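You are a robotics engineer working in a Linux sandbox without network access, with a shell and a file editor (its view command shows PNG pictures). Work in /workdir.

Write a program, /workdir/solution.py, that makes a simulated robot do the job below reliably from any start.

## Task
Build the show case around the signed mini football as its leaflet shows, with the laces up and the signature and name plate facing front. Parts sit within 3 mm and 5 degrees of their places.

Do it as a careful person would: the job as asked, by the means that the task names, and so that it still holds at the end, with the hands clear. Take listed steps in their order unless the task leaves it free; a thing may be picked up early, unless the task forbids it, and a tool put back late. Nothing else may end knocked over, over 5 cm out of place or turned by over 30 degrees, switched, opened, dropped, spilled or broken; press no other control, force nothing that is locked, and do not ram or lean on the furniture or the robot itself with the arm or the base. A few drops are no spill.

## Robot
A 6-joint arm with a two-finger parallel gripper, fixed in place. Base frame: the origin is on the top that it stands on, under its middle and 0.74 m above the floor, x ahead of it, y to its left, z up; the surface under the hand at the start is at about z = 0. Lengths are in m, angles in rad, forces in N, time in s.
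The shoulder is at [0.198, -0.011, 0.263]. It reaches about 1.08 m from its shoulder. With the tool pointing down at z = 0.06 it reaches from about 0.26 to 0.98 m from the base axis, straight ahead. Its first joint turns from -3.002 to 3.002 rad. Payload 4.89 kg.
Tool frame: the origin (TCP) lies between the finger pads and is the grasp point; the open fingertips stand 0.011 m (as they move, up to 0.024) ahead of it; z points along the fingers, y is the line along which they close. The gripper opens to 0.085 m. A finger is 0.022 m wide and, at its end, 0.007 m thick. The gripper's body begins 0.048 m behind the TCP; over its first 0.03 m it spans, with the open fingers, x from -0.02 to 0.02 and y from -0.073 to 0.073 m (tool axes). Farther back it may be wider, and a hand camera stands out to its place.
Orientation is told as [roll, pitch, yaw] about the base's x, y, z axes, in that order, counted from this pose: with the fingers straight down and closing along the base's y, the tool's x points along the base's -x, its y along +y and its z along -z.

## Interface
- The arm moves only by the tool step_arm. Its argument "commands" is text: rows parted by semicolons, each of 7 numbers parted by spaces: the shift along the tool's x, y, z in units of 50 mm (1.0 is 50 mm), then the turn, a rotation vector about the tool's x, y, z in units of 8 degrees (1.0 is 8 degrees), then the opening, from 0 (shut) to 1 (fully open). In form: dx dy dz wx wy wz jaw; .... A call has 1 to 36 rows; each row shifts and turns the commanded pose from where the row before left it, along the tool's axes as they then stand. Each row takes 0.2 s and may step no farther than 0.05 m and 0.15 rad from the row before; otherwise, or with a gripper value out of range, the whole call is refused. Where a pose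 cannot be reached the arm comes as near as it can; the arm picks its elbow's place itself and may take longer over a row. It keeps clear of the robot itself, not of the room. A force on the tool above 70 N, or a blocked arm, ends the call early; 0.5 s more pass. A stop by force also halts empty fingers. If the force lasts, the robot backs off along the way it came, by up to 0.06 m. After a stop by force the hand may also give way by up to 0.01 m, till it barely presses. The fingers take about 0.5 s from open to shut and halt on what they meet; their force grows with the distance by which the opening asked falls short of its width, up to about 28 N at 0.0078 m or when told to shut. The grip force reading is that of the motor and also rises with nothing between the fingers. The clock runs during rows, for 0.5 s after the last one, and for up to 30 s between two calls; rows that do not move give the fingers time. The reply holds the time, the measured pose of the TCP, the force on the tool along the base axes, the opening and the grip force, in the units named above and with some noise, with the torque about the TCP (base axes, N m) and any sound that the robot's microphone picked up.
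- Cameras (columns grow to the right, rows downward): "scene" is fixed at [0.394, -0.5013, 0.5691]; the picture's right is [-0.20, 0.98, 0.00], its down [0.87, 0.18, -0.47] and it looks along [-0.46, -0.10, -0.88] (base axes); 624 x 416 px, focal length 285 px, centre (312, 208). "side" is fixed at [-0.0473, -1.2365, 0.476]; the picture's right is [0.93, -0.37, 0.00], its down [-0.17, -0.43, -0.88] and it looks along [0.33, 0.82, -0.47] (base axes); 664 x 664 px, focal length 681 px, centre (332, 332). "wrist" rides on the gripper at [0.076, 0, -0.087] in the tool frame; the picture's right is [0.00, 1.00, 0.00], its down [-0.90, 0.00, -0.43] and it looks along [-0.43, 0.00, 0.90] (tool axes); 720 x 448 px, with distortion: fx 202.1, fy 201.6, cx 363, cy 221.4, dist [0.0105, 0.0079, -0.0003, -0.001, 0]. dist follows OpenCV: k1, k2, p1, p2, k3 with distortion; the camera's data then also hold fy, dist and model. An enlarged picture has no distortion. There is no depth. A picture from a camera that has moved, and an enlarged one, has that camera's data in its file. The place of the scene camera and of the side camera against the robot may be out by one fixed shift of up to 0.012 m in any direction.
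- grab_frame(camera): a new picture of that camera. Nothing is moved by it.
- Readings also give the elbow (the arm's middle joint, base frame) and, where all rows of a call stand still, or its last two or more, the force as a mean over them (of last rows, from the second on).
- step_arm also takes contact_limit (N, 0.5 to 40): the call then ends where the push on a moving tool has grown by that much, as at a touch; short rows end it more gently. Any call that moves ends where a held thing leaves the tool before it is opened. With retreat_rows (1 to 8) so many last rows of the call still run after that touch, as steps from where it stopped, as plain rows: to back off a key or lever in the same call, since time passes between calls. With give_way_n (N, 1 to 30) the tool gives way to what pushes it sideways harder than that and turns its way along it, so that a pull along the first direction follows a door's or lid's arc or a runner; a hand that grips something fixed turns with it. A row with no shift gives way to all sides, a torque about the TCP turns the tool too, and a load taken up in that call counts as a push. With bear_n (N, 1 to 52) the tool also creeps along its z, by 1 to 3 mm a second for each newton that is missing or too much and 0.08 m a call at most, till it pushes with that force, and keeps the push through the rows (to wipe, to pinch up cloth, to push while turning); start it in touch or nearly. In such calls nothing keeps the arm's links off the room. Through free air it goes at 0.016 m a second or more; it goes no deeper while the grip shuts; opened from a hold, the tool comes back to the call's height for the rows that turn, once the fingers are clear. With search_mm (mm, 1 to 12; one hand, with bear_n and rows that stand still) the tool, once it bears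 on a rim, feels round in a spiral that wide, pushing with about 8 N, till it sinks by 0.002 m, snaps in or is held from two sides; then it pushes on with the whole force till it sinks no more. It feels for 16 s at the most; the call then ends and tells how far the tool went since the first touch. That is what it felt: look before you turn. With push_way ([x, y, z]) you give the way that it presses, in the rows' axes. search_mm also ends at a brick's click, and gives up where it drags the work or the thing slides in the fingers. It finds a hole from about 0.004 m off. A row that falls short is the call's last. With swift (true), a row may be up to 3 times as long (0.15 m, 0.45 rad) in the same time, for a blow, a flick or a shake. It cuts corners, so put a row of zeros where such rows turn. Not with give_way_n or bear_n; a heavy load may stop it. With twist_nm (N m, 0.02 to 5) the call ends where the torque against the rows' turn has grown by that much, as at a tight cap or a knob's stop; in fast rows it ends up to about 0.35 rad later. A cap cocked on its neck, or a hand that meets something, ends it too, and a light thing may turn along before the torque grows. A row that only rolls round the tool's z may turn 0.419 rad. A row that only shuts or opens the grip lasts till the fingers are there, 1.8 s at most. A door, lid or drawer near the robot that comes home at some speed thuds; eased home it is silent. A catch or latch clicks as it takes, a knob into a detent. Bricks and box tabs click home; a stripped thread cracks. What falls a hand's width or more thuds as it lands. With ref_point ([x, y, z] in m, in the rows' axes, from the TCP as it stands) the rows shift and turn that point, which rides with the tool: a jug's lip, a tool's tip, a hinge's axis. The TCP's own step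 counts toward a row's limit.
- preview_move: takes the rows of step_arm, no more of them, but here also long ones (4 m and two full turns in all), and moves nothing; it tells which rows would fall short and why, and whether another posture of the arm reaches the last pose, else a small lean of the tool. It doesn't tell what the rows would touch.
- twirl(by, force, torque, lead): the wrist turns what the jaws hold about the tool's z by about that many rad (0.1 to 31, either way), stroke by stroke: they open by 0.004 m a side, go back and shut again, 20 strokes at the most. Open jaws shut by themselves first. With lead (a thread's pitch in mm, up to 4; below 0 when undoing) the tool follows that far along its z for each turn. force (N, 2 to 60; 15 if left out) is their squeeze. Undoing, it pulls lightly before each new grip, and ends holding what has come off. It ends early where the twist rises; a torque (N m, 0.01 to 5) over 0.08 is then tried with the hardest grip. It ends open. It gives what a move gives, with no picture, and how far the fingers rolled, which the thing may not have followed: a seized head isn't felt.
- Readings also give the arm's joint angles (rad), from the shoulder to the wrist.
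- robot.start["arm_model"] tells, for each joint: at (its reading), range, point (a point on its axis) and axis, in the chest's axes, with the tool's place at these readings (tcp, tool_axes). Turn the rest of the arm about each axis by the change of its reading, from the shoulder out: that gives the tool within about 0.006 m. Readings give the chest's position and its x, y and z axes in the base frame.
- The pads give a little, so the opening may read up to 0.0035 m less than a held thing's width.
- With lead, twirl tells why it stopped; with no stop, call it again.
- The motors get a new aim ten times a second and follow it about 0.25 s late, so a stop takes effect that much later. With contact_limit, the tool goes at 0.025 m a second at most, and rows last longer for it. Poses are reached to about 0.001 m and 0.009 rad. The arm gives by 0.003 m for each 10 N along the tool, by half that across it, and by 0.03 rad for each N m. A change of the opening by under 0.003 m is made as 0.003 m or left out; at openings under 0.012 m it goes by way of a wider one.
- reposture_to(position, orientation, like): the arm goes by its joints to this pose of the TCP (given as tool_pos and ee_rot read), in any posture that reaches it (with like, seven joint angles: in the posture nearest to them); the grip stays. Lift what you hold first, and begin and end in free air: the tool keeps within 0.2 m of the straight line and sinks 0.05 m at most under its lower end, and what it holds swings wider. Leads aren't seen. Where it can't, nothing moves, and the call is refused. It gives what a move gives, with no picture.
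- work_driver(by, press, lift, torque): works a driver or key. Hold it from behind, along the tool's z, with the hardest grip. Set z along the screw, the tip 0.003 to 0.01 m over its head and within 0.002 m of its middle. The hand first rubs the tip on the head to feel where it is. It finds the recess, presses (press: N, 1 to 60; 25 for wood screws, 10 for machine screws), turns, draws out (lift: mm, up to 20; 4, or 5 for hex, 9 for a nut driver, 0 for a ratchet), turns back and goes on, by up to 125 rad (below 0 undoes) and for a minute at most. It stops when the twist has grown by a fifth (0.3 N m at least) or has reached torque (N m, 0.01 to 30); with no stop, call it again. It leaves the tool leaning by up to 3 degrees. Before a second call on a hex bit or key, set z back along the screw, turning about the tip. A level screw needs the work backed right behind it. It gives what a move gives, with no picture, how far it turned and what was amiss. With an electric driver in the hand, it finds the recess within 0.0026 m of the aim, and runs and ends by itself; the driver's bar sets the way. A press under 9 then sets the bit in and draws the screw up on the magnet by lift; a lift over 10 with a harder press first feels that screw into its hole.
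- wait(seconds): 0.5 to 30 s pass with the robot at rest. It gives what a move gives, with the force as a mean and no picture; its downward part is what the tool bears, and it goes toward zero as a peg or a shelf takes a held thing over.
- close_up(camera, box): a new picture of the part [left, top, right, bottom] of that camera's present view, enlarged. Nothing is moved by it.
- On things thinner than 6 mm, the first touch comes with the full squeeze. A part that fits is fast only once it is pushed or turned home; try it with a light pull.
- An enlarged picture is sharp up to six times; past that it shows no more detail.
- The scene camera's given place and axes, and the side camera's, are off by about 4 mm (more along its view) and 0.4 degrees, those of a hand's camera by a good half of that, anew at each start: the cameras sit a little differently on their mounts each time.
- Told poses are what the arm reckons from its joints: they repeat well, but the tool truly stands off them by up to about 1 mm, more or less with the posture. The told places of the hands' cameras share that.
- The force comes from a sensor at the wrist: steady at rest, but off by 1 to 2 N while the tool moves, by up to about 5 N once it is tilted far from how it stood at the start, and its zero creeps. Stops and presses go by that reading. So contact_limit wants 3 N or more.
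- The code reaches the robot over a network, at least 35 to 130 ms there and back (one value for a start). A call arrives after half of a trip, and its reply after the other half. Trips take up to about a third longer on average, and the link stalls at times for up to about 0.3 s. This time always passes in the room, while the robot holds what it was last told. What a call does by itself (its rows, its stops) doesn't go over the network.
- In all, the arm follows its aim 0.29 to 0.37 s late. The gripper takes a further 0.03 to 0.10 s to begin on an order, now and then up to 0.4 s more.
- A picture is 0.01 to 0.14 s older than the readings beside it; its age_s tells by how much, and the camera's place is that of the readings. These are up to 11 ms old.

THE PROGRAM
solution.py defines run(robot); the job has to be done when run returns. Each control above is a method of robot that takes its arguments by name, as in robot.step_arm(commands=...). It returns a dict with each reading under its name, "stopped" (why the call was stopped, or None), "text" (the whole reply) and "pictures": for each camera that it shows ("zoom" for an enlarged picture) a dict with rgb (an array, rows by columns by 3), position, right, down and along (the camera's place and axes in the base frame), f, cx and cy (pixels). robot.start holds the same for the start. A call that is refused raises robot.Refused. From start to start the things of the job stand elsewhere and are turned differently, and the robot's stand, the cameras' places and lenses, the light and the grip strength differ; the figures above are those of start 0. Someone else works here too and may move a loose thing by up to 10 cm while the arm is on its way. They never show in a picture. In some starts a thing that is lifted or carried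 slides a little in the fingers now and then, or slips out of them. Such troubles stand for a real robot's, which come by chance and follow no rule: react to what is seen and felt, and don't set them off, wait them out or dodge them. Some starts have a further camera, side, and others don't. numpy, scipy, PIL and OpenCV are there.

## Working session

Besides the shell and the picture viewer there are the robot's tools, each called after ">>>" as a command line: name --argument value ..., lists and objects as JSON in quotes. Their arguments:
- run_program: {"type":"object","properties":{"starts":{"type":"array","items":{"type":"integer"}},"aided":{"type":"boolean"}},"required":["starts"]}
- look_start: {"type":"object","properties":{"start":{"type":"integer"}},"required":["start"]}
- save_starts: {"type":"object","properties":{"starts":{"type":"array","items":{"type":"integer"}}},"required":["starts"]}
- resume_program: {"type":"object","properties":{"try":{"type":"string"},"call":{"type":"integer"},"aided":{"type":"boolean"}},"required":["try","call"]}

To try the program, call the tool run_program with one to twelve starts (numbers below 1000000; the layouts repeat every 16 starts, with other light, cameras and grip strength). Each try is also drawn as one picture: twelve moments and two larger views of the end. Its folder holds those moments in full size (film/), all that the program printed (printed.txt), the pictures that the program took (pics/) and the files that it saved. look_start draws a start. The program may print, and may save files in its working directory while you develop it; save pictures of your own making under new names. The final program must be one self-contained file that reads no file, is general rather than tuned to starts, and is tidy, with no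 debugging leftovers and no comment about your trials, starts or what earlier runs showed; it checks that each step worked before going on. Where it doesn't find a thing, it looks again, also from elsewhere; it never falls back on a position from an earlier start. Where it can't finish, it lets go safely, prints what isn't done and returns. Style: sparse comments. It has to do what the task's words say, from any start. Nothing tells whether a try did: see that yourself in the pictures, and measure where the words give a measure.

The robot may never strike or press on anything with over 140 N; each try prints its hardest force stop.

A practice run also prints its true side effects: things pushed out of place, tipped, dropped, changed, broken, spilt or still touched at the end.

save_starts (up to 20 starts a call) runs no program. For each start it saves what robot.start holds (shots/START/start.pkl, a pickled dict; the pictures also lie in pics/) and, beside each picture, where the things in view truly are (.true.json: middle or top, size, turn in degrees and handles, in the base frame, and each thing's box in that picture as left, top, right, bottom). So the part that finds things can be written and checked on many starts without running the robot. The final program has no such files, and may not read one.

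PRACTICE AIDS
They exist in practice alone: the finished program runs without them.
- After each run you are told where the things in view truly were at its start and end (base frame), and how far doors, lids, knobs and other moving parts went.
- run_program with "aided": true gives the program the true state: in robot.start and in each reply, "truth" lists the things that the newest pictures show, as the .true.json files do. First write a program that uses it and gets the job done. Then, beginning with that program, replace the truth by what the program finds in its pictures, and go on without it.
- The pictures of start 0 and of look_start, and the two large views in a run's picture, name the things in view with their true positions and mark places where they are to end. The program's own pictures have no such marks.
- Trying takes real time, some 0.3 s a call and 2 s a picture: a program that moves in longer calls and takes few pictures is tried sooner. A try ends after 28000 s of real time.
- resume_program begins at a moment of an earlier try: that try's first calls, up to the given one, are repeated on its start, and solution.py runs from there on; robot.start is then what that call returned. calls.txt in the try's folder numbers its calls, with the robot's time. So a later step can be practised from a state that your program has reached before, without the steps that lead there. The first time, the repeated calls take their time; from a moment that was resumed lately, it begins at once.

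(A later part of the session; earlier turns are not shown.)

View /workdir/pics/scene_m0.png

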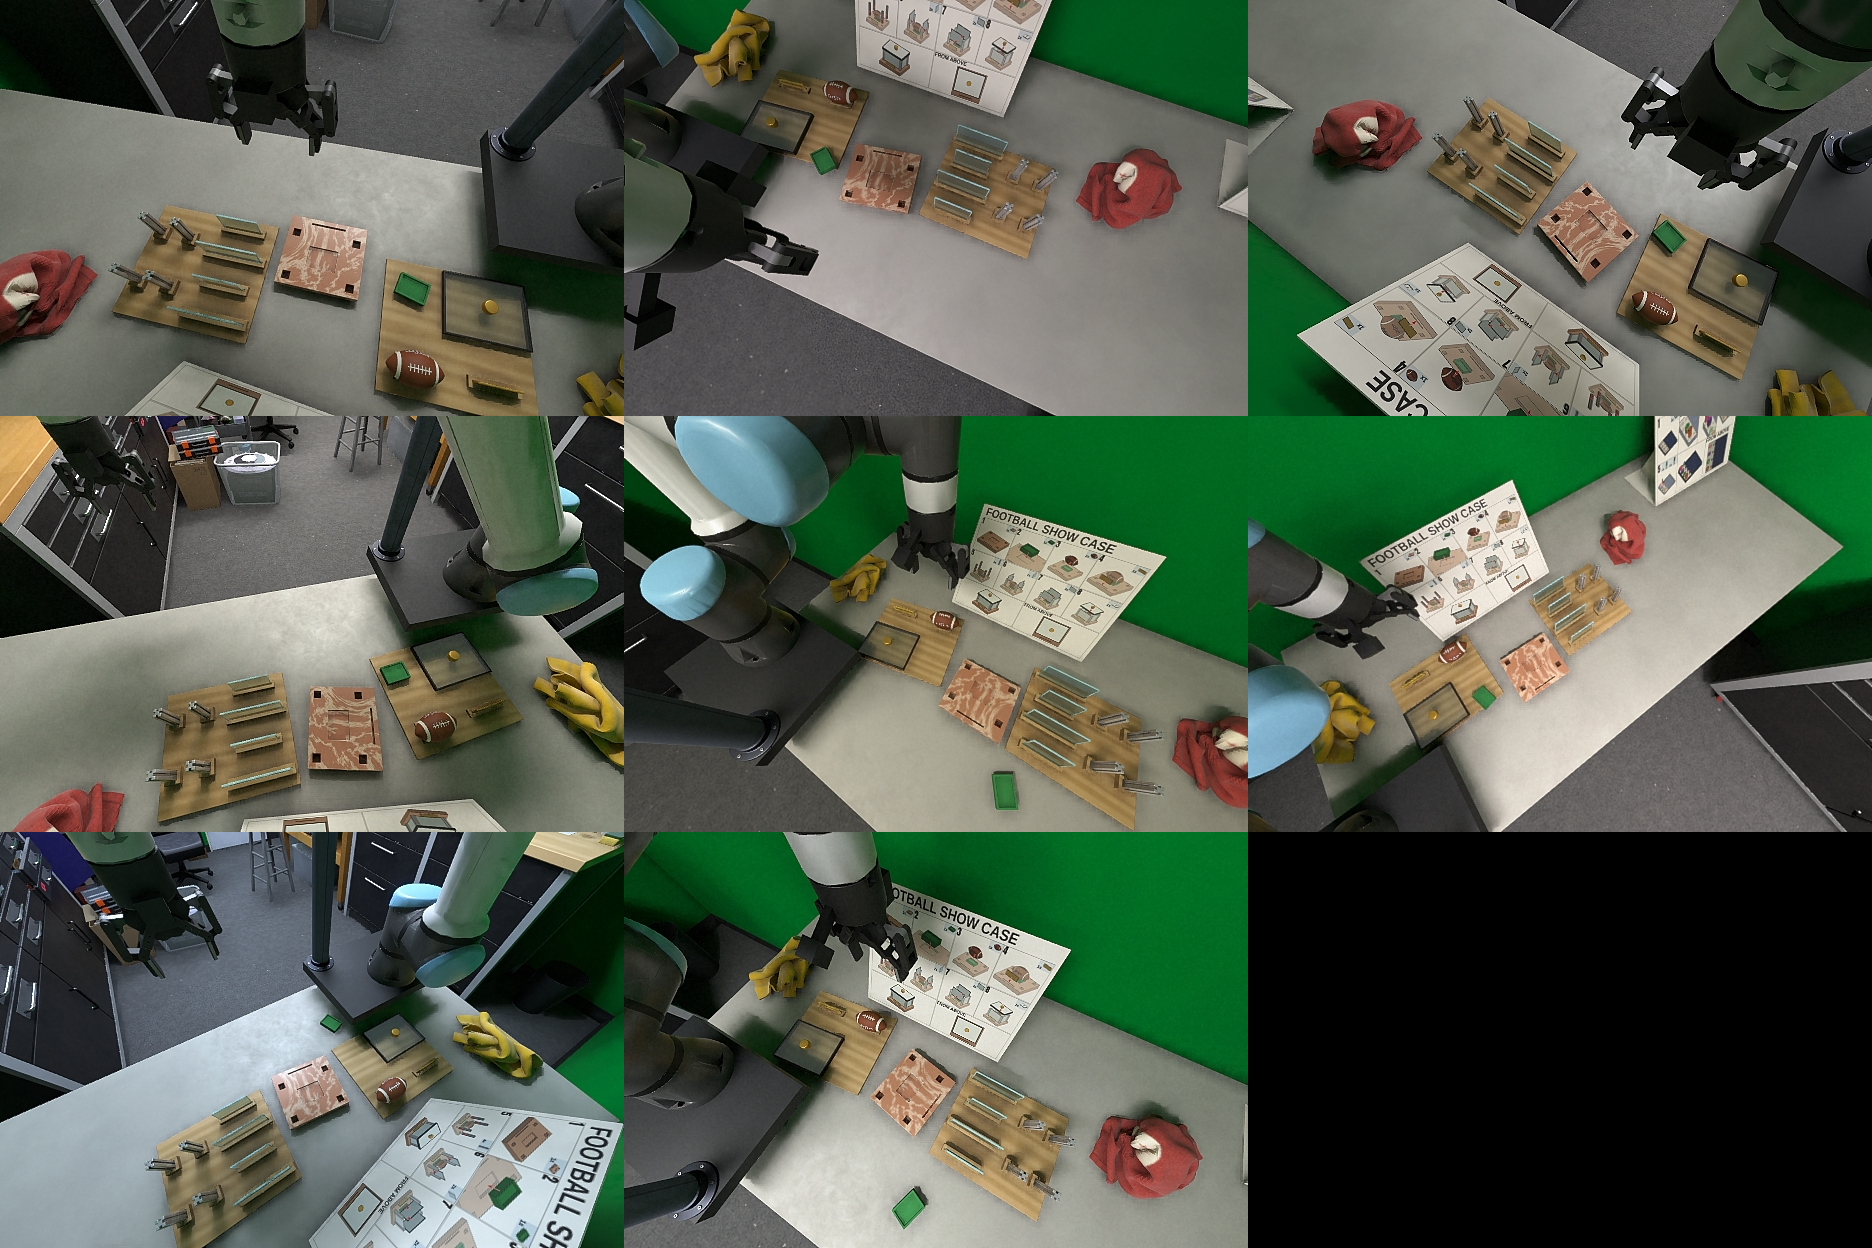

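View /workdir/pics/scene_m1.png

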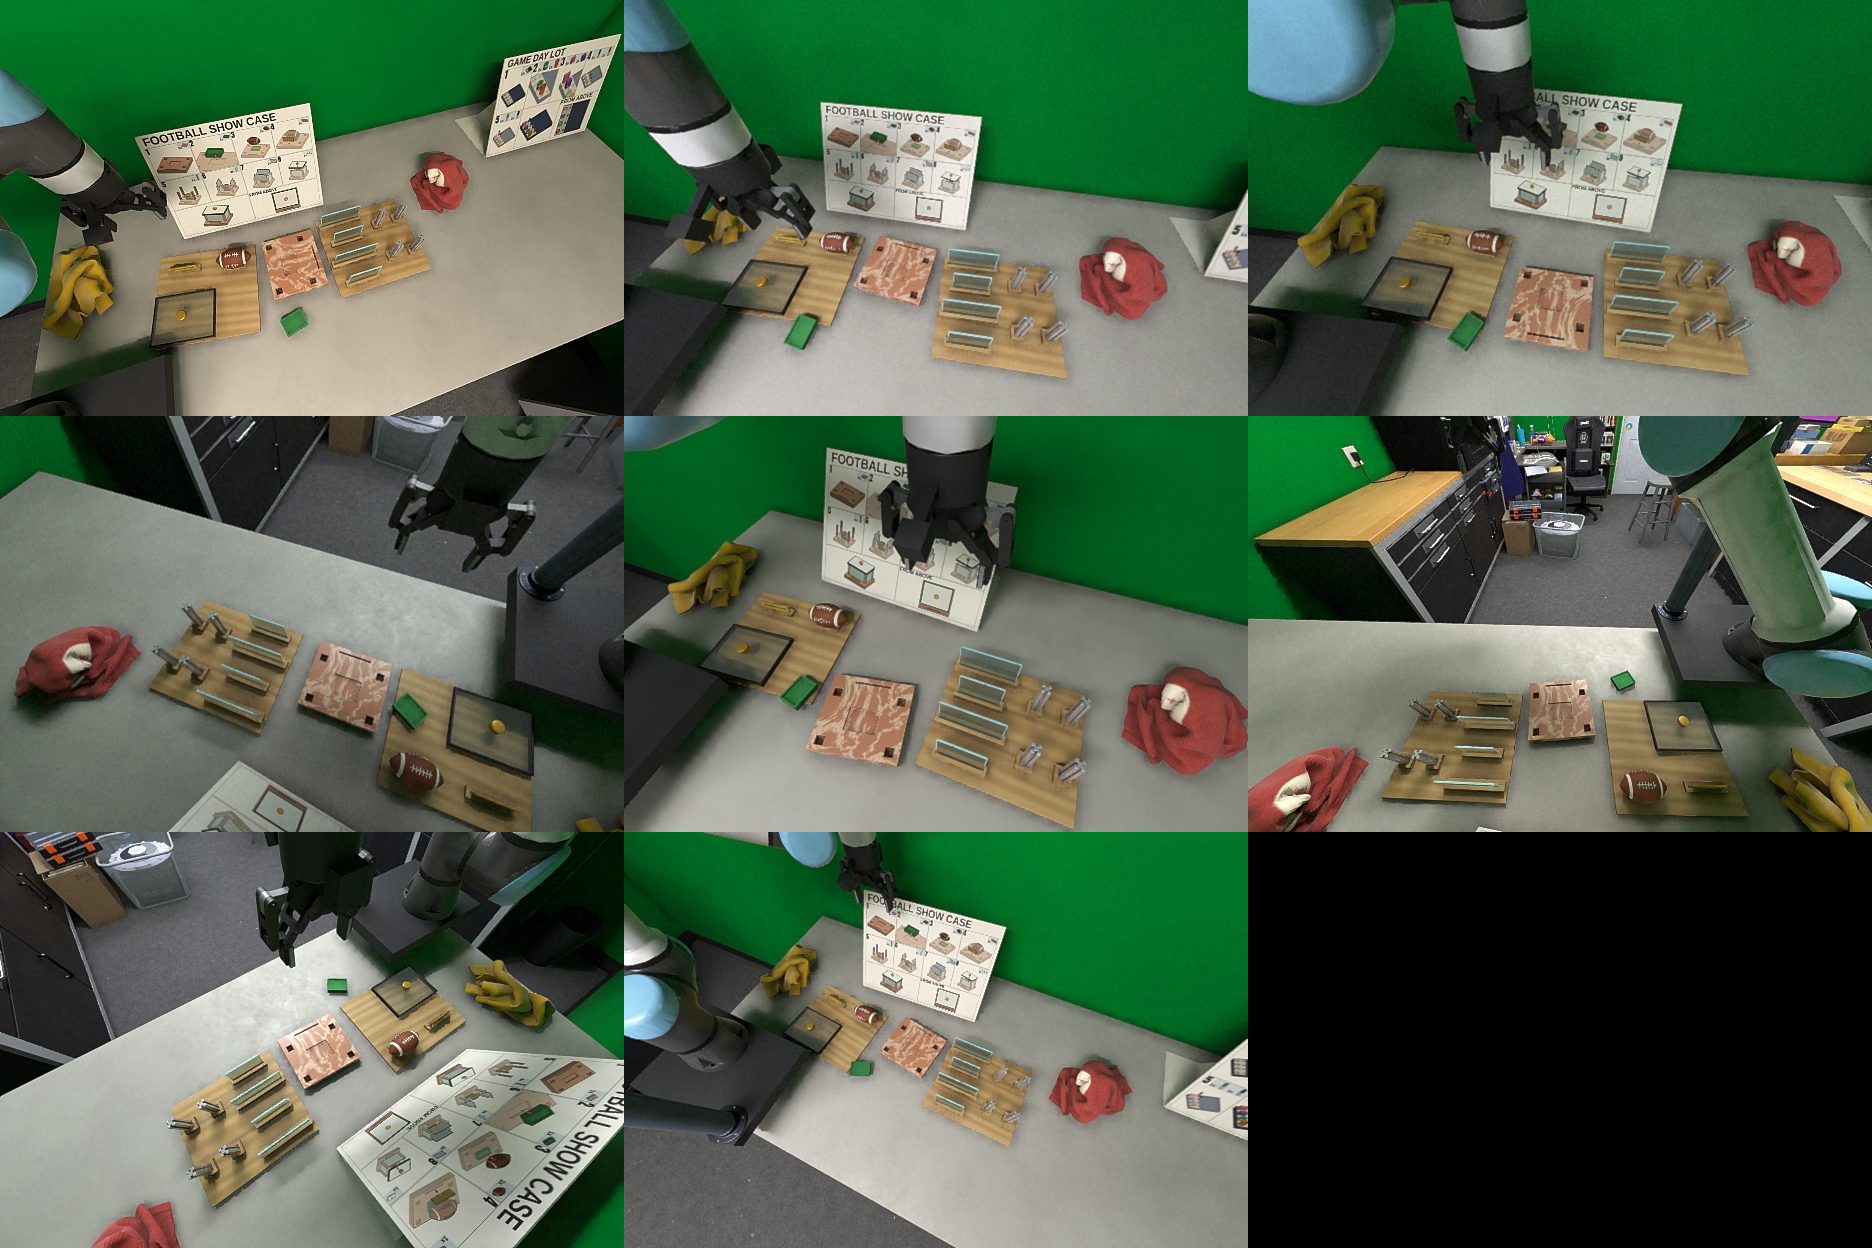

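```bash
cd /workdir; cat > lib0.py <<'E'
import numpy as np, cv2, pickle, math, time
from scipy.spatial.transform import Rotation as Rot
R0=np.diag([-1.,1.,-1.])
def rot_of(rpy): return Rot.from_euler('xyz',rpy).as_matrix()@R0
def down(yaw,pitch=0,roll=0): return Rot.from_euler('z',yaw).as_matrix()@Rot.from_euler('xy',[roll,pitch]).as_matrix()@R0
class Arm:
    def __init__(s,robot):
        s.r=robot; s.last=robot.start
        s.p=np.array(s.last['tool_pos']); s.R=rot_of(s.last['ee_rot']); s.jaw=1.0
    def rows(s,p,R,step=0.045,ang=0.13,jaw=None):
        rv=Rot.from_matrix(s.R.T@R).as_rotvec(); d=np.array(p)-s.p
        n=max(1,math.ceil(max(np.linalg.norm(d)/step,np.linalg.norm(rv)/ang)))
        if jaw is not None: s.jaw=jaw
        out=[]; Rc=s.R; dR=Rot.from_rotvec(rv/n).as_matrix()
        for i in range(n):
            out.append(list(Rc.T@d/n/0.05)+list(rv/n/np.radians(8))+[s.jaw]); Rc=Rc@dR
        s.p=np.array(p,float); s.R=R
        return out
    def send(s,rows,**k):
        while rows:
            c,rows=rows[:36],rows[36:]
            s.last=s.r.step_arm(commands='; '.join(' '.join(f'{v:.5f}' for v in r) for r in c),**k)
        return s.last
    def go(s,p,R=None,step=0.045,jaw=None,hold=1,**k):
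        rows=s.rows(p,s.R if R is None else R,step,jaw=jaw)+[[0]*6+[s.jaw]]*hold
        r=s.send(rows,**k)
        print('go',np.round(p,4),'->',r['tool_pos'],r['ee_rot'],r['ft_force'],r['grip_width'],r['gripper_force'],r['stopped'],r['clock'],list(r['pictures']))
        return r
E
cat lib0.py > solution.py; cat >> solution.py <<'E'
def run(robot):
    a=Arm(robot)
    r=a.go([0.25,-0.5,0.30],down(0,-0.5))
    print(r['text'])
    r=robot.grab_frame(camera='wrist'); print(r['text'], r.keys())
    r=a.go([0.36,-0.5,0.22],down(0,-0.6))
    r=robot.grab_frame(camera='wrist')
    r=robot.close_up(camera='wrist',box=[160,0,560,280]); print(r['text'],{k:(v.shape if k=='rgb' else v) for k,v in r['pictures']['zoom'].items()})
    robot.close_up(camera='wrist',box=[200,0,370,130])
    robot.close_up(camera='wrist',box=[360,0,530,130])
    robot.close_up(camera='wrist',box=[200,110,370,240])
    robot.close_up(camera='wrist',box=[360,110,530,240])
    for p in [(0.204,-0.512),(0.3,-0.33),(0.3,-0.2),(0.27,-0.68),(0.27,-0.81)]:
        a.go([p[0]+0.03,p[1],0.15],down(0))
        robot.grab_frame(camera='wrist')
        robot.close_up(camera='wrist',box=[240,60,480,240])
E
```

```text
(no output)
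```

>>> run_program --starts '[0]' --aided true

```text
start 0: the program ran to its end; ended at 16 s after 24 calls; force stops 0; side effects: none; picture: runs/002_start0/film.png
truly, at the start (base frame, m): show case base middle [0.204, -0.512, 0.011], turned -91.0 degrees; ball cradle middle [0.234, -0.335, 0.017], turned -105.0 degrees; signed mini football middle [0.367, -0.329, 0.035], turned -90.0 degrees; grooved post middle [0.225, -0.785, 0.054], turned -90.0 degrees; grooved post middle [0.225, -0.847, 0.054], turned -90.0 degrees; grooved post middle [0.325, -0.785, 0.054], turned -90.0 degrees; grooved post middle [0.325, -0.847, 0.054], turned -90.0 degrees; long clear pane middle [0.364, -0.683, 0.046], turned -90.0 degrees; short clear pane middle [0.19, -0.683, 0.046], turned -90.0 degrees; short clear pane middle [0.306, -0.683, 0.046], turned -90.0 degrees; long clear pane middle [0.248, -0.683, 0.046], turned -90.0 degrees; show case lid middle [0.243, -0.203, 0.025], turned -90.0 degrees; name plate middle [0.365, -0.194, 0.022], turned -90.0 degrees; pane board middle [0.275, -0.745, 0.012], turned -90.0 degrees; leaflet middle [0.55, -0.51, 0.133], turned -95.0 degrees
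truly, at the end (base frame, m): show case base middle [0.204, -0.512, 0.011], turned -91.0 degrees; ball cradle middle [0.234, -0.335, 0.017], turned -105.0 degrees; signed mini football middle [0.367, -0.329, 0.035], turned -90.0 degrees; grooved post middle [0.225, -0.785, 0.054], turned -90.0 degrees; grooved post middle [0.225, -0.847, 0.054], turned -90.0 degrees; grooved post middle [0.325, -0.785, 0.054], turned -90.0 degrees; grooved post middle [0.325, -0.847, 0.054], turned -90.0 degrees; long clear pane middle [0.364, -0.683, 0.046], turned -90.0 degrees; short clear pane middle [0.19, -0.683, 0.046], turned -90.0 degrees; short clear pane middle [0.306, -0.683, 0.046], turned -90.0 degrees; long clear pane middle [0.248, -0.683, 0.046], turned -90.0 degrees; show case lid middle [0.243, -0.203, 0.025], turned -90.0 degrees; name plate middle [0.365, -0.194, 0.022], turned -90.0 degrees; pane board middle [0.275, -0.745, 0.012], turned -90.0 degrees; red t-shirt middle [0.403, -1.041, 0.032], its own corners (two of the hem, then the upper outer ends) [[0.324, -1.045, 0.001], [0.397, -1.037, 0.001], [0.453, -1.139, 0.001], [0.349, -0.964, 0.001]], the middle of its top edge [0.487, -1.063, 0.005], 20% lying open; leaflet middle [0.55, -0.51, 0.133], turned -95.0 degrees
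go [ 0.25 -0.5   0.3 ] -> [0.2499, -0.4998, 0.3006] [0.0, -0.496, -0.002] [0.8, 0.4, -0.4] 0.0852 0.1 None 1.7 []
clock: 1.7
tool_pos: [0.2499, -0.4998, 0.3006]
ee_rot: [0.0, -0.496, -0.002]
ft_force: [0.8, 0.4, -0.4]
torque: [-0.04, 0.12, -0.03]
grip_width: 0.0852
gripper_force: 0.1
joint angles: [-1.691, 0.077, 0.0, 1.934, 1.946, 1.079, -1.705]
elbow: [0.063, -0.0328, 0.687]
joints allow a turn about the tool's z of: [4.712, -1.222]
chest position: [-0.0001, 0.0, 0.2631]
chest axes: [[1.0, 0.0, 0.0], [0.0, 1.0, 0.0], [0.0, 0.0, 1.0]]
taken dict_keys(['stopped', 'text', 'taken', 'truth', 'pictures'])
go [ 0.36 -0.5   0.22] -> [0.3597, -0.4999, 0.2197] [-0.004, -0.598, 0.003] [0.6, 0.1, -0.3] 0.0852 0.0 None 3.6 []
1.63 times; it has an f, cx and cy of its own {'position': array([ 0.2482, -0.5005,  0.2488]), 'right': array([-0.0015,  1.    , -0.0032]), 'down': array([0.5045, 0.0035, 0.8634]), 'along': array([ 8.634e-01, -3.000e-04, -5.045e-01]), 'f': 329.9, 'cx': 363.5, 'cy': 354.0, 'age_s': 0.028, 'rgb': (450, 720, 3)}
go [ 0.234 -0.512  0.15 ] -> [0.2331, -0.5123, 0.1504] [0.003, 0.0, 0.002] [0.2, -0.2, 0.0] 0.0852 0.1 None 6.3 []
go [ 0.33 -0.33  0.15] -> [0.3297, -0.3298, 0.1507] [0.002, 0.002, 0.002] [0.6, -0.1, -0.3] 0.0852 0.1 None 8.5 []
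go [ 0.33 -0.2   0.15] -> [0.3294, -0.1994, 0.1506] [0.002, 0.0, 0.002] [0.6, 0.1, 0.3] 0.0852 0.0 None 10.3 []
go [ 0.3  -0.68  0.15] -> [0.2994, -0.6799, 0.1499] [0.003, 0.0, 0.002] [0.1, 0.0, 0.1] 0.0852 0.0 None 13.7 []
go [ 0.3  -0.81  0.15] -> [0.3, -0.8095, 0.1503] [0.003, 0.0, 0.002] [0.3, 0.0, -0.2] 0.0852 0.0 None 15.5 []
```

```bash
cd /workdir; ls runs/002_start0 runs/002_start0/pics runs/002_start0/film; cat runs/002_start0/calls.txt | cut -c1-200
```

```text
runs/002_start0:
calls.txt
film
film.png
pics
printed.txt
solution.py

runs/002_start0/film:
00_0s.png
01_0s.png
02_6s.png
03_6s.png
04_6s.png
05_6s.png
06_14s.png
07_14s.png
08_14s.png
09_14s.png
10_16s.png
11_16s.png

runs/002_start0/pics:
000_scene.json
000_scene.png
000_side.json
000_side.png
000_wrist.json
000_wrist.png
002_wrist.json
002_wrist.png
004_wrist.json
004_wrist.png
005_zoom.json
005_zoom.png
006_zoom.json
006_zoom.png
007_zoom.json
007_zoom.png
008_zoom.json
008_zoom.png
009_zoom.json
009_zoom.png
012_wrist.json
012_wrist.png
013_zoom.json
013_zoom.png
015_wrist.json
015_wrist.png
016_zoom.json
016_zoom.png
018_wrist.json
018_wrist.png
019_zoom.json
019_zoom.png
022_wrist.json
022_wrist.png
023_zoom.json
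023_zoom.png
025_wrist.json
025_wrist.png
026_zoom.json
026_zoom.png
1 1.7 s step_arm
2 1.9 s grab_frame
3 3.6 s step_arm
4 3.7 s grab_frame
5 3.9 s close_up
6 4.0 s close_up
7 4.1 s close_up
8 4.2 s close_up
9 4.3 s close_up
10 6.3 s step_arm
11 6.4 s grab_frame
12 6.5 s close_up
13 8.5 s step_arm
14 8.6 s grab_frame
15 8.7 s close_up
16 10.3 s step_arm
17 10.4 s grab_frame
18 10.5 s close_up
19 13.7 s step_arm
20 13.8 s grab_frame
21 13.9 s close_up
22 15.5 s step_arm
23 15.6 s grab_frame
24 15.8 s close_up
```

View /workdir/runs/002_start0/pics/005_zoom.png

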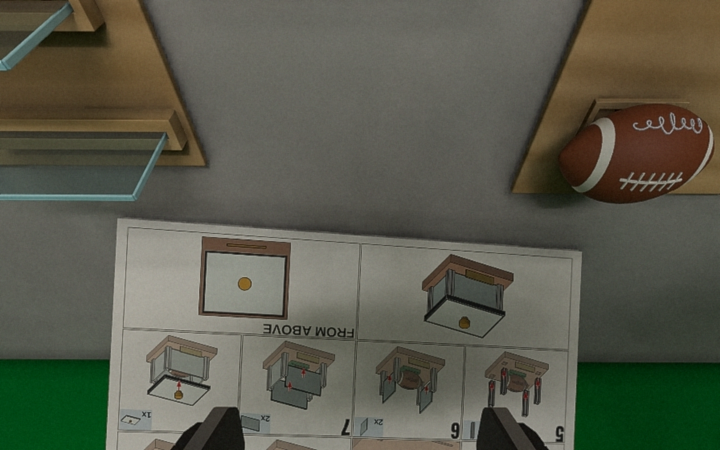

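```bash
cd /workdir; cat > mont.py <<'E'
import cv2,sys,numpy as np
out=sys.argv[1]; cols=int(sys.argv[2]); sc=float(sys.argv[3]); fs=sys.argv[4:]
ims=[cv2.imread(f) for f in fs]
ims=[cv2.resize(i,None,fx=sc,fy=sc,interpolation=cv2.INTER_AREA if sc<1 else cv2.INTER_CUBIC) for i in ims]
h=max(i.shape[0] for i in ims); w=max(i.shape[1] for i in ims)
rows=(len(ims)+cols-1)//cols
M=np.zeros((rows*h,cols*w,3),np.uint8)
for k,i in enumerate(ims):
    M[k//cols*h:k//cols*h+i.shape[0],k%cols*w:k%cols*w+i.shape[1]]=i
    cv2.putText(M,fs[k].split('/')[-1][:-4],(k%cols*w+3,k//cols*h+14),0,0.45,(0,255,255),1)
cv2.imwrite(out,M)
E
P=runs/002_start0/pics; python3 mont.py pics/m.png 2 1 $P/006_zoom.png $P/007_zoom.png $P/008_zoom.png $P/009_zoom.png;  python3 mont.py pics/m2.png 2 1 $P/012_wrist.png $P/013_zoom.png $P/015_wrist.png $P/016_zoom.png $P/019_zoom.png $P/023_zoom.png $P/025_wrist.png $P/026_zoom.png
```

```text
(no output)
```

View /workdir/pics/m.png

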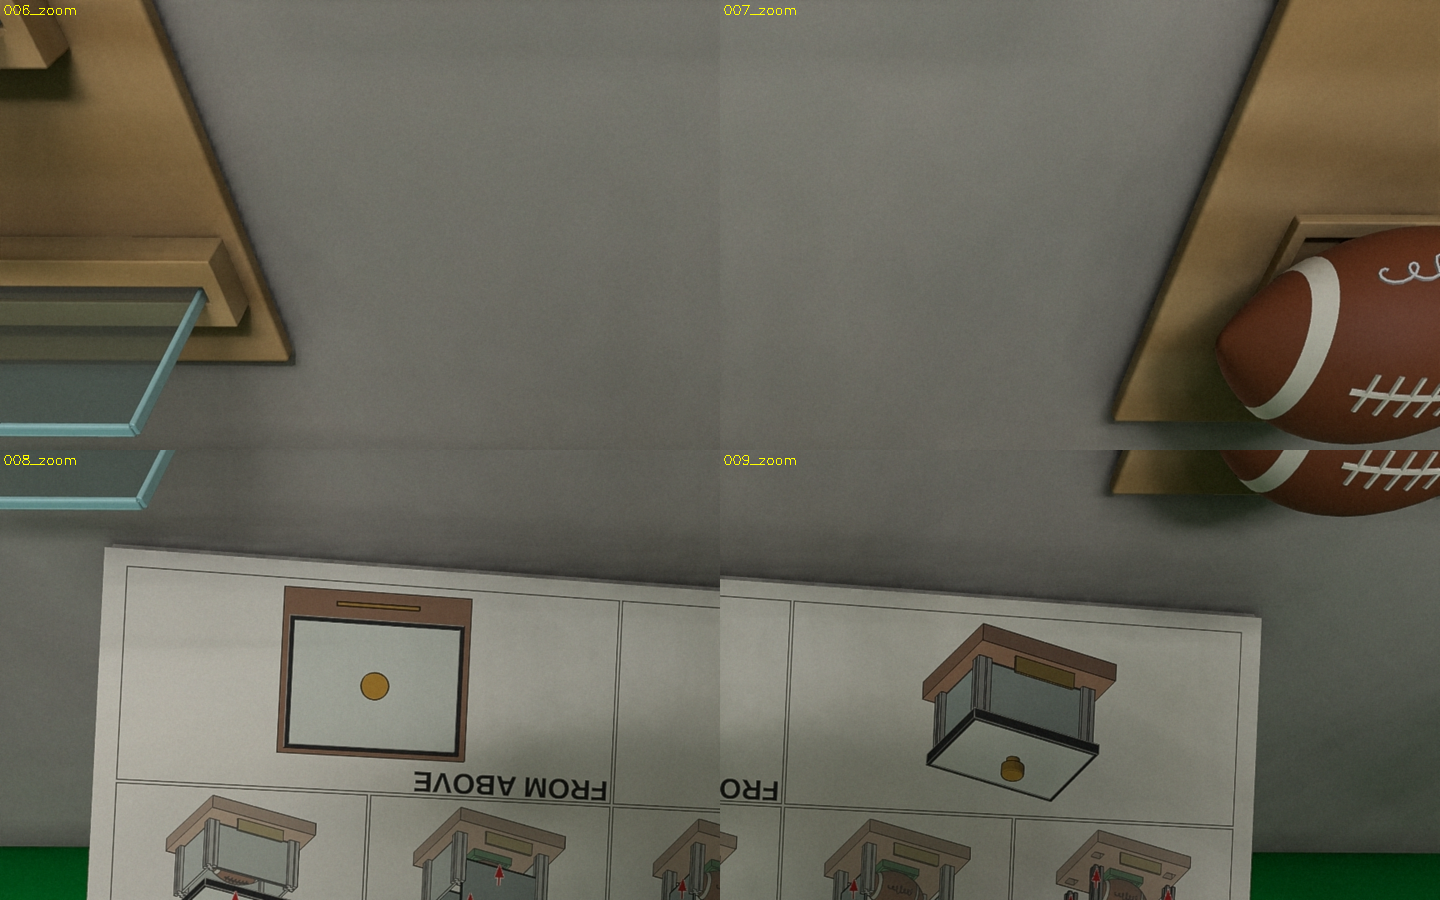

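View /workdir/pics/m2.png

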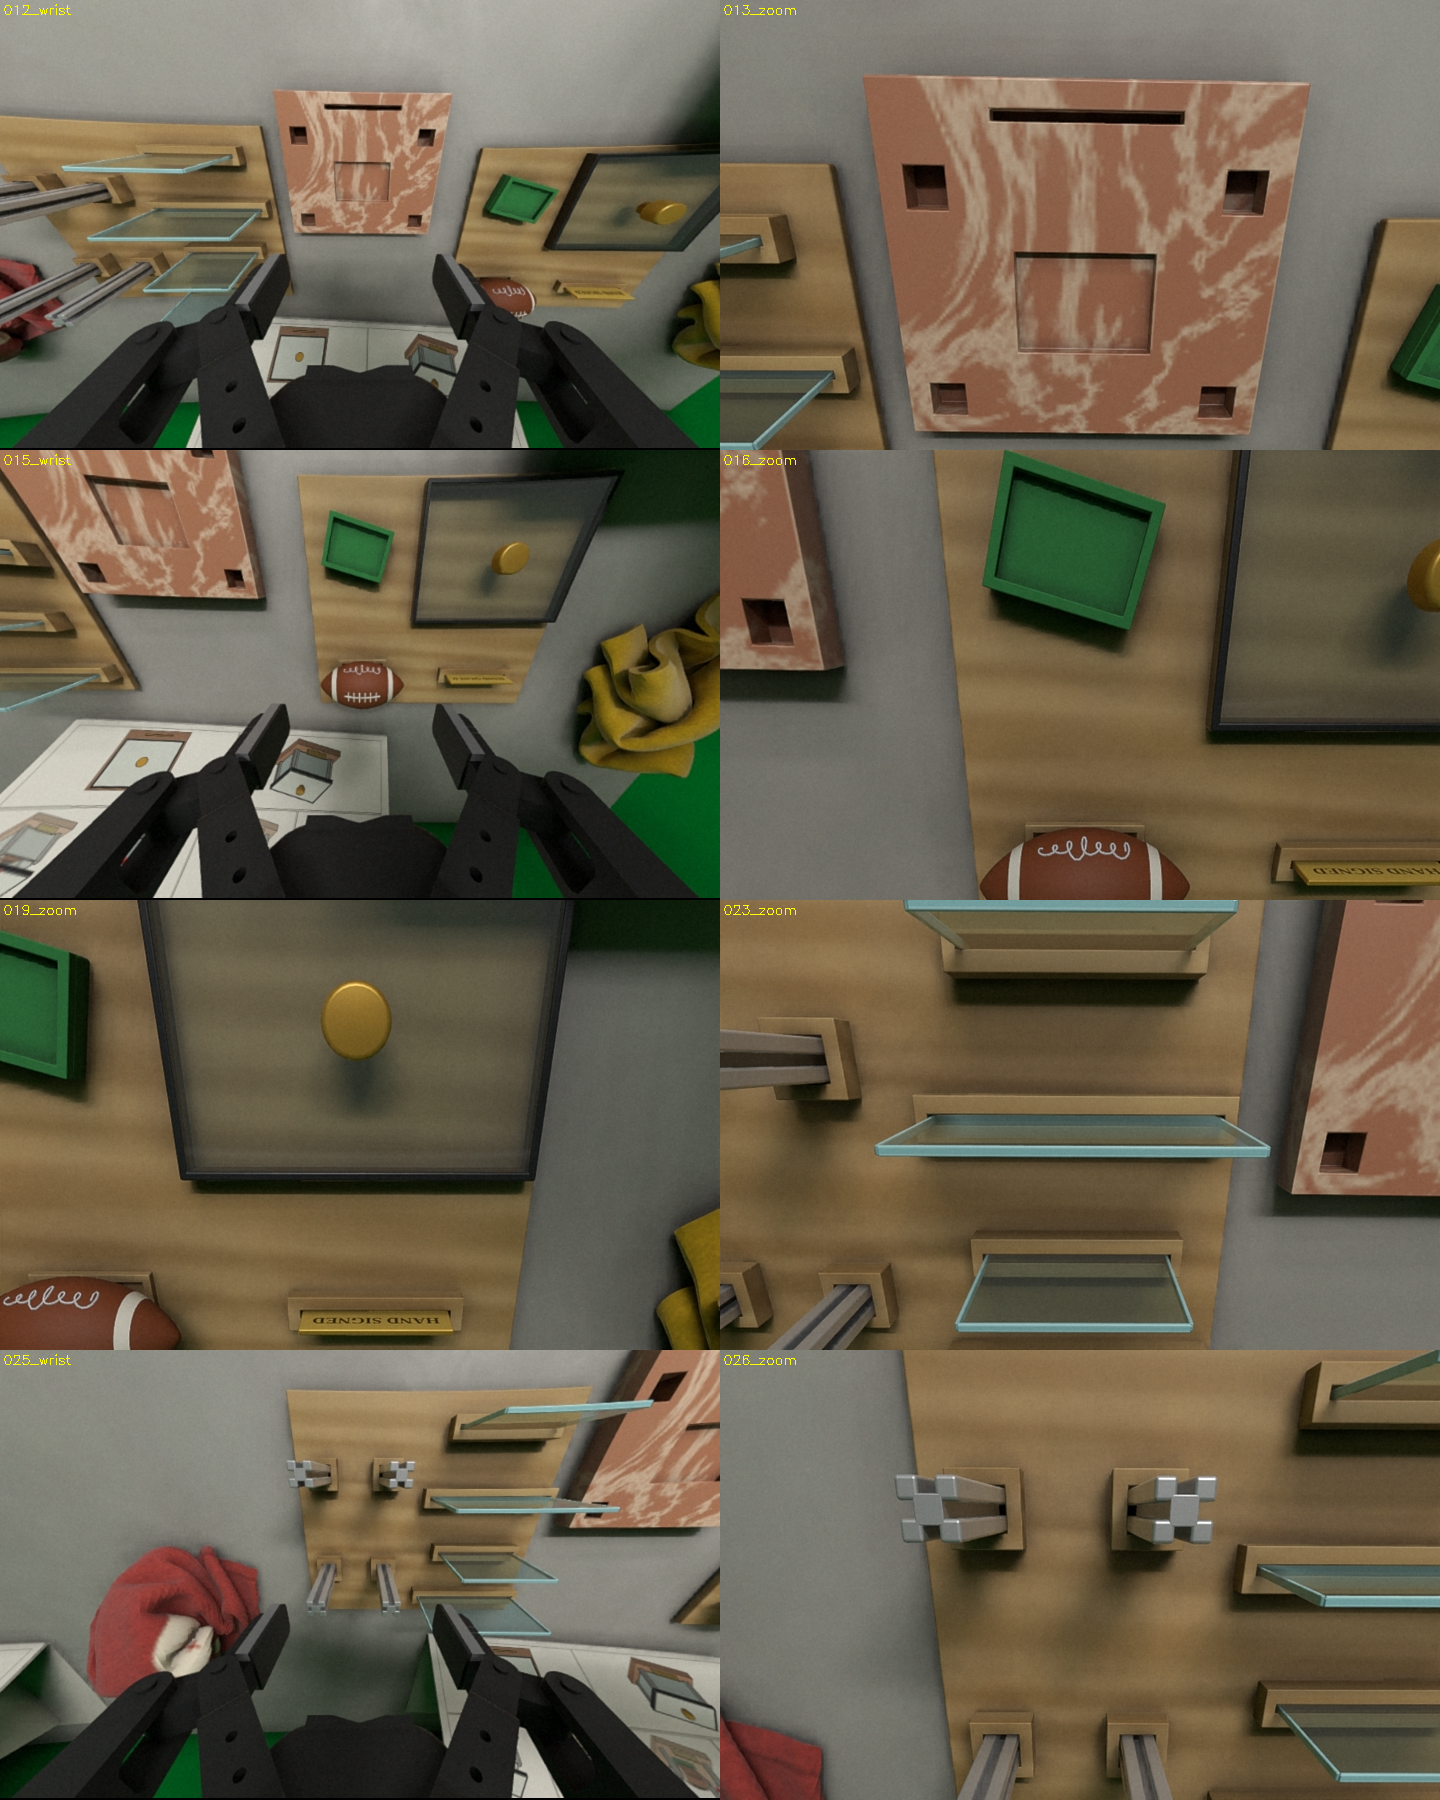

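```bash
cd /workdir; cat lib0.py > solution.py; cat >> solution.py <<'E'
def run(robot):
    a=Arm(robot)
    a.go([0.2,-0.45,0.36],down(0))
    a.go([0.33,-0.447,0.36],down(0,0.15))
    a.go([0.33,-0.447,0.30],down(0,-1.0))
    robot.grab_frame(camera='wrist')
    for b in ([250,100,370,190],[360,100,480,190],[250,170,370,260],[360,170,480,260]):
        robot.close_up(camera='wrist',box=b)
    a.go([0.33,-0.447,0.36],down(0,-1.3))
    robot.grab_frame(camera='wrist')
    for b in ([230,60,370,170],[360,60,500,170],[230,150,370,260],[360,150,500,260]):
        robot.close_up(camera='wrist',box=b)
E
```

```text
(no output)
```

>>> run_program --starts '[9]'

```text
start 9: the program ran to its end; ended at 8 s after 14 calls; force stops 0; side effects: none; picture: runs/003_start9/film.png
truly, at the start (base frame, m): show case base middle [0.324, -0.506, 0.011], turned 84.0 degrees; ball cradle middle [0.149, -0.35, 0.013], turned 173.0 degrees; signed mini football middle [0.355, -0.337, 0.035], turned -87.0 degrees; grooved post middle [0.227, -0.79, 0.054], turned -87.0 degrees; grooved post middle [0.229, -0.852, 0.054], turned -87.0 degrees; grooved post middle [0.326, -0.785, 0.054], turned -87.0 degrees; grooved post middle [0.329, -0.847, 0.054], turned -87.0 degrees; long clear pane middle [0.36, -0.682, 0.046], turned -87.0 degrees; short clear pane middle [0.186, -0.69, 0.046], turned -87.0 degrees; short clear pane middle [0.302, -0.684, 0.046], turned -87.0 degrees; long clear pane middle [0.244, -0.687, 0.046], turned -87.0 degrees; show case lid middle [0.224, -0.216, 0.025], turned -87.0 degrees; name plate middle [0.346, -0.202, 0.022], turned -87.0 degrees; football board middle [0.279, -0.266, 0.009], turned -87.0 degrees; leaflet middle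 [0.573, -0.447, 0.133], turned -90.0 degrees
truly, at the end (base frame, m): show case base middle [0.324, -0.506, 0.011], turned 84.0 degrees; ball cradle middle [0.149, -0.35, 0.013], turned 173.0 degrees; signed mini football middle [0.355, -0.337, 0.035], turned -87.0 degrees; grooved post middle [0.227, -0.79, 0.054], turned -87.0 degrees; grooved post middle [0.229, -0.852, 0.054], turned -87.0 degrees; grooved post middle [0.326, -0.785, 0.054], turned -87.0 degrees; grooved post middle [0.329, -0.847, 0.054], turned -87.0 degrees; long clear pane middle [0.36, -0.682, 0.046], turned -87.0 degrees; short clear pane middle [0.186, -0.69, 0.046], turned -87.0 degrees; short clear pane middle [0.302, -0.684, 0.046], turned -87.0 degrees; long clear pane middle [0.244, -0.687, 0.046], turned -87.0 degrees; show case lid middle [0.224, -0.216, 0.025], turned -87.0 degrees; name plate middle [0.346, -0.202, 0.022], turned -87.0 degrees; leaflet middle [0.573, -0.447, 0.133], turned -90.0 degrees; football board middle [0.279, -0.266, 0.009], turned -87.0 degrees
go [ 0.2  -0.45  0.36] -> [0.1998, -0.4499, 0.3601] [0.0, 0.0, 0.002] [0.2, 0.0, 0.1] 0.0851 0.1 None 1.7 []
go [ 0.33  -0.447  0.36 ] -> [0.3301, -0.4468, 0.3604] [0.0, 0.152, 0.0] [-0.2, -0.4, 0.5] 0.0851 0.0 None 3.2 []
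go [ 0.33  -0.447  0.3  ] -> [0.3297, -0.447, 0.3006] [0.0, -0.996, 0.0] [-0.2, -0.6, -2.5] 0.0851 0.0 None 5.8 []
go [ 0.33  -0.447  0.36 ] -> [0.3295, -0.4472, 0.3603] [0.014, -1.297, -0.016] [-0.7, -0.4, -3.7] 0.0851 0.1 None 7.6 []
```

```bash
cd /workdir; P=runs/003_start9/pics; ls $P | grep png | tr '\n' ' '; python3 -c "
import cv2,glob,numpy as np
fs=sorted(glob.glob('$P/*zoom.png'))[4:]
ims=[cv2.rotate(cv2.imread(f),cv2.ROTATE_180) for f in fs][::-1]
h=min(i.shape[0] for i in ims);w=min(i.shape[1] for i in ims)
ims=[cv2.convertScaleAbs(i[:h,:w],alpha=1.4) for i in ims]
cv2.imwrite('pics/m.png',np.vstack([np.hstack(ims[:2]),np.hstack(ims[2:])]))"
```

```text
000_scene.png 000_side.png 000_wrist.png 005_wrist.png 006_zoom.png 007_zoom.png 008_zoom.png 009_zoom.png 011_wrist.png 012_zoom.png 013_zoom.png 014_zoom.png 015_zoom.png 
```

View /workdir/pics/m.png

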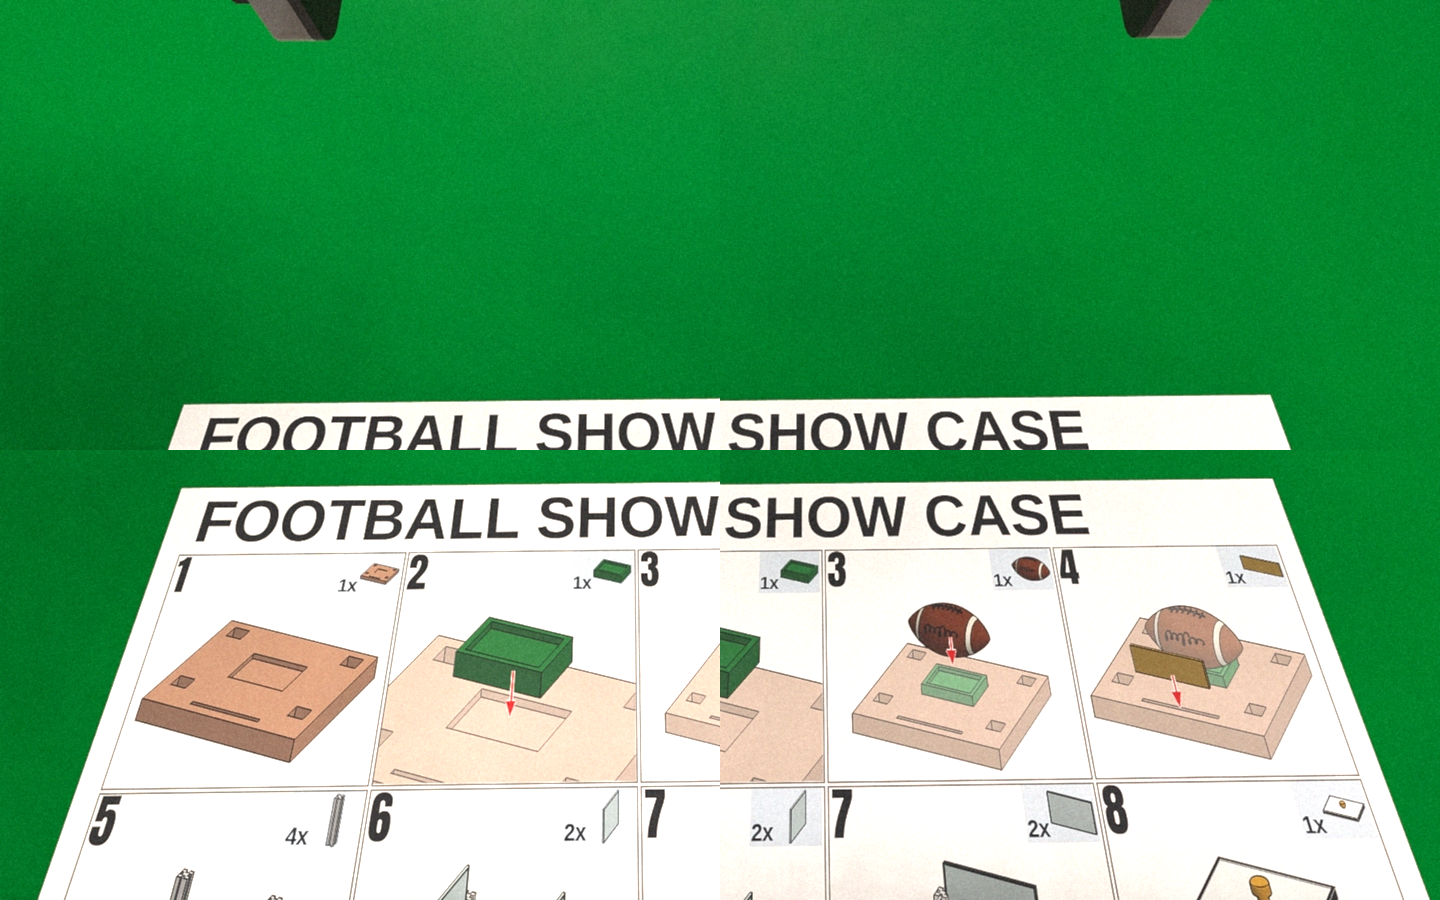

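```bash
cd /workdir; P=runs/003_start9/pics; python3 -c "
import cv2,glob,numpy as np
fs=sorted(glob.glob('$P/*zoom.png'))[:2]
ims=[cv2.rotate(cv2.imread(f),cv2.ROTATE_180) for f in fs][::-1]
cv2.imwrite('pics/m.png',np.hstack(ims))"
```

```text
(no output)
```

View /workdir/pics/m.png

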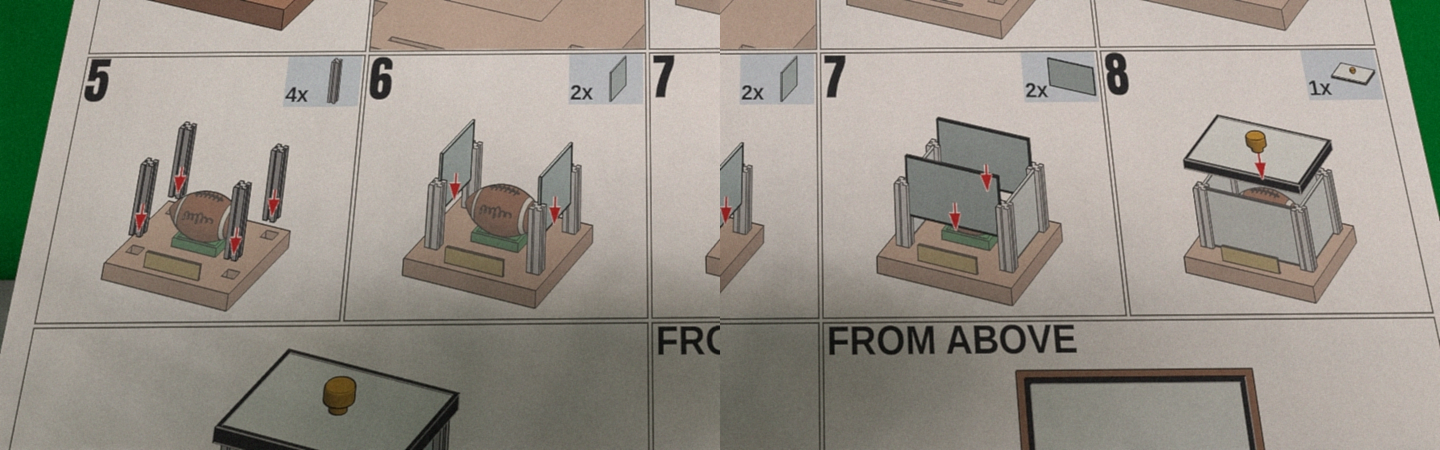

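```bash
cd /workdir; cat >> lib0.py <<'E'
def project(c,P):
    d=np.atleast_2d(P)-c['position']; z=d@c['along']
    return np.c_[c['cx']+c['f']*(d@c['right'])/z, c['cy']+c.get('fy',c['f'])*(d@c['down'])/z]
def wrist_cam(a,robot):
    w=robot.start['pictures']['wrist']; Rs=rot_of(robot.start['ee_rot']); ps=np.array(robot.start['tool_pos'])
    R=rot_of(a.last['ee_rot']); p=np.array(a.last['tool_pos']); M=R@Rs.T
    c=dict(w); c['position']=p+M@(w['position']-ps)
    for k in ('right','down','along'): c[k]=M@w[k]
    return c
LOG=[]
def shoot(a,robot,P,half,tag):
    c=wrist_cam(a,robot); P=np.array(P,float); h=np.array(half)
    uv=project(c,np.array([P+h*[i,j,k] for i in(-1,1) for j in(-1,1) for k in(-1,1)]))
    lo=np.maximum(uv.min(0),0); hi=np.minimum(uv.max(0),[720,448])
    box=[int(lo[0]),int(lo[1]),int(hi[0]),int(hi[1])]
    r=robot.close_up(camera='wrist',box=box); z=r['pictures']['zoom']
    print(tag,box,z['rgb'].shape,z['f'],z['cx'],z['cy'])
    LOG.append(dict(tag=tag,pic=z,tool_pos=a.last['tool_pos'],ee_rot=a.last['ee_rot'],box=box,q=a.last['joint angles']))
    return z
def view(a,P,yaw,h,back=0.03,pitch=0):
    R=down(yaw,pitch); p=np.array(P)-R@[back,0,h]
    a.go(p,R,hold=2)
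E
cat lib0.py > solution.py; cat >> solution.py <<'E'
def run(robot):
    a=Arm(robot)
    B=[0.204,-0.512,0.022]
    for yaw in (0,1.0,0.0,-0.8,-1.6,-2.4,-3.1,-3.9,-2.0):
        view(a,B,yaw,0.13,0.02)
        shoot(a,robot,B,[0.085,0.09,0],'base')
    view(a,B,0,0.13,0.02)
    for sx,sy in ((-1,1),(1,1)):
        S=[0.204+0.01+sx*0.045,-0.512+sy*0.062,0.022]
        view(a,S,0,0.09,0.045)
        shoot(a,robot,S,[0.016,0.02,0],'socket')
    view(a,B,0,0.15,0.02)
    T=[0.225,-0.785,0.098]
    for yaw,back in ((0,0.076),(0,0.0),(-1.57,0.076),(-1.57,0.02)):
        view(a,T,yaw,0.05,back)
        shoot(a,robot,T,[0.016,0.02,0],'posttop')
        shoot(a,robot,[0.225,-0.785,0.055],[0.02,0.02,0.05],'post')
    for T in ([0.248,-0.683,0.083],[0.306,-0.683,0.083]):
      for yaw,back in ((-1.57,0.0),(-0.8,0),(0,0.0)):
        view(a,T,yaw,0.06,back)
        shoot(a,robot,[T[0],T[1],0.05],[0.012,0.068,0.04],'pane')
    view(a,B,0,0.15,0.02)
    for name,T,half in (('cradle',[0.234,-0.335,0.02],[.04,.04,.01]),('ball',[0.367,-0.329,0.035],[.04,.055,.03]),('plate',[0.365,-0.194,0.022],[.015,.045,.015]),('lid',[0.243,-0.203,0.02],[.07,.085,.02])):
      for yaw in (0,-1.0,-1.57,-3.1,-1.57)[:4]:
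        view(a,T,yaw,0.11,0.0)
        shoot(a,robot,T,half,name)
      view(a,T,-1.57,0.13,0.0)
    pickle.dump(LOG,open('log.pkl','wb'))
    p=np.array([0.25,-0.45,0.15])
    a.go(p,down(-1.57))
    for d in ([.0003,0,0],[.0003,0,0],[.0003,0,0],[-.0003,0,0],[-.0003,0,0],[0,.0005,0],[0,.0005,0],[0,-.0005,0],[0,0,0],[0,0,-.001],[0,0,-.01],[0,0,-.01],[0,0,.01]):
        p=p+d; a.go(p,hold=0)
    print(a.last['text'])
E
```

```text
(no output)
```

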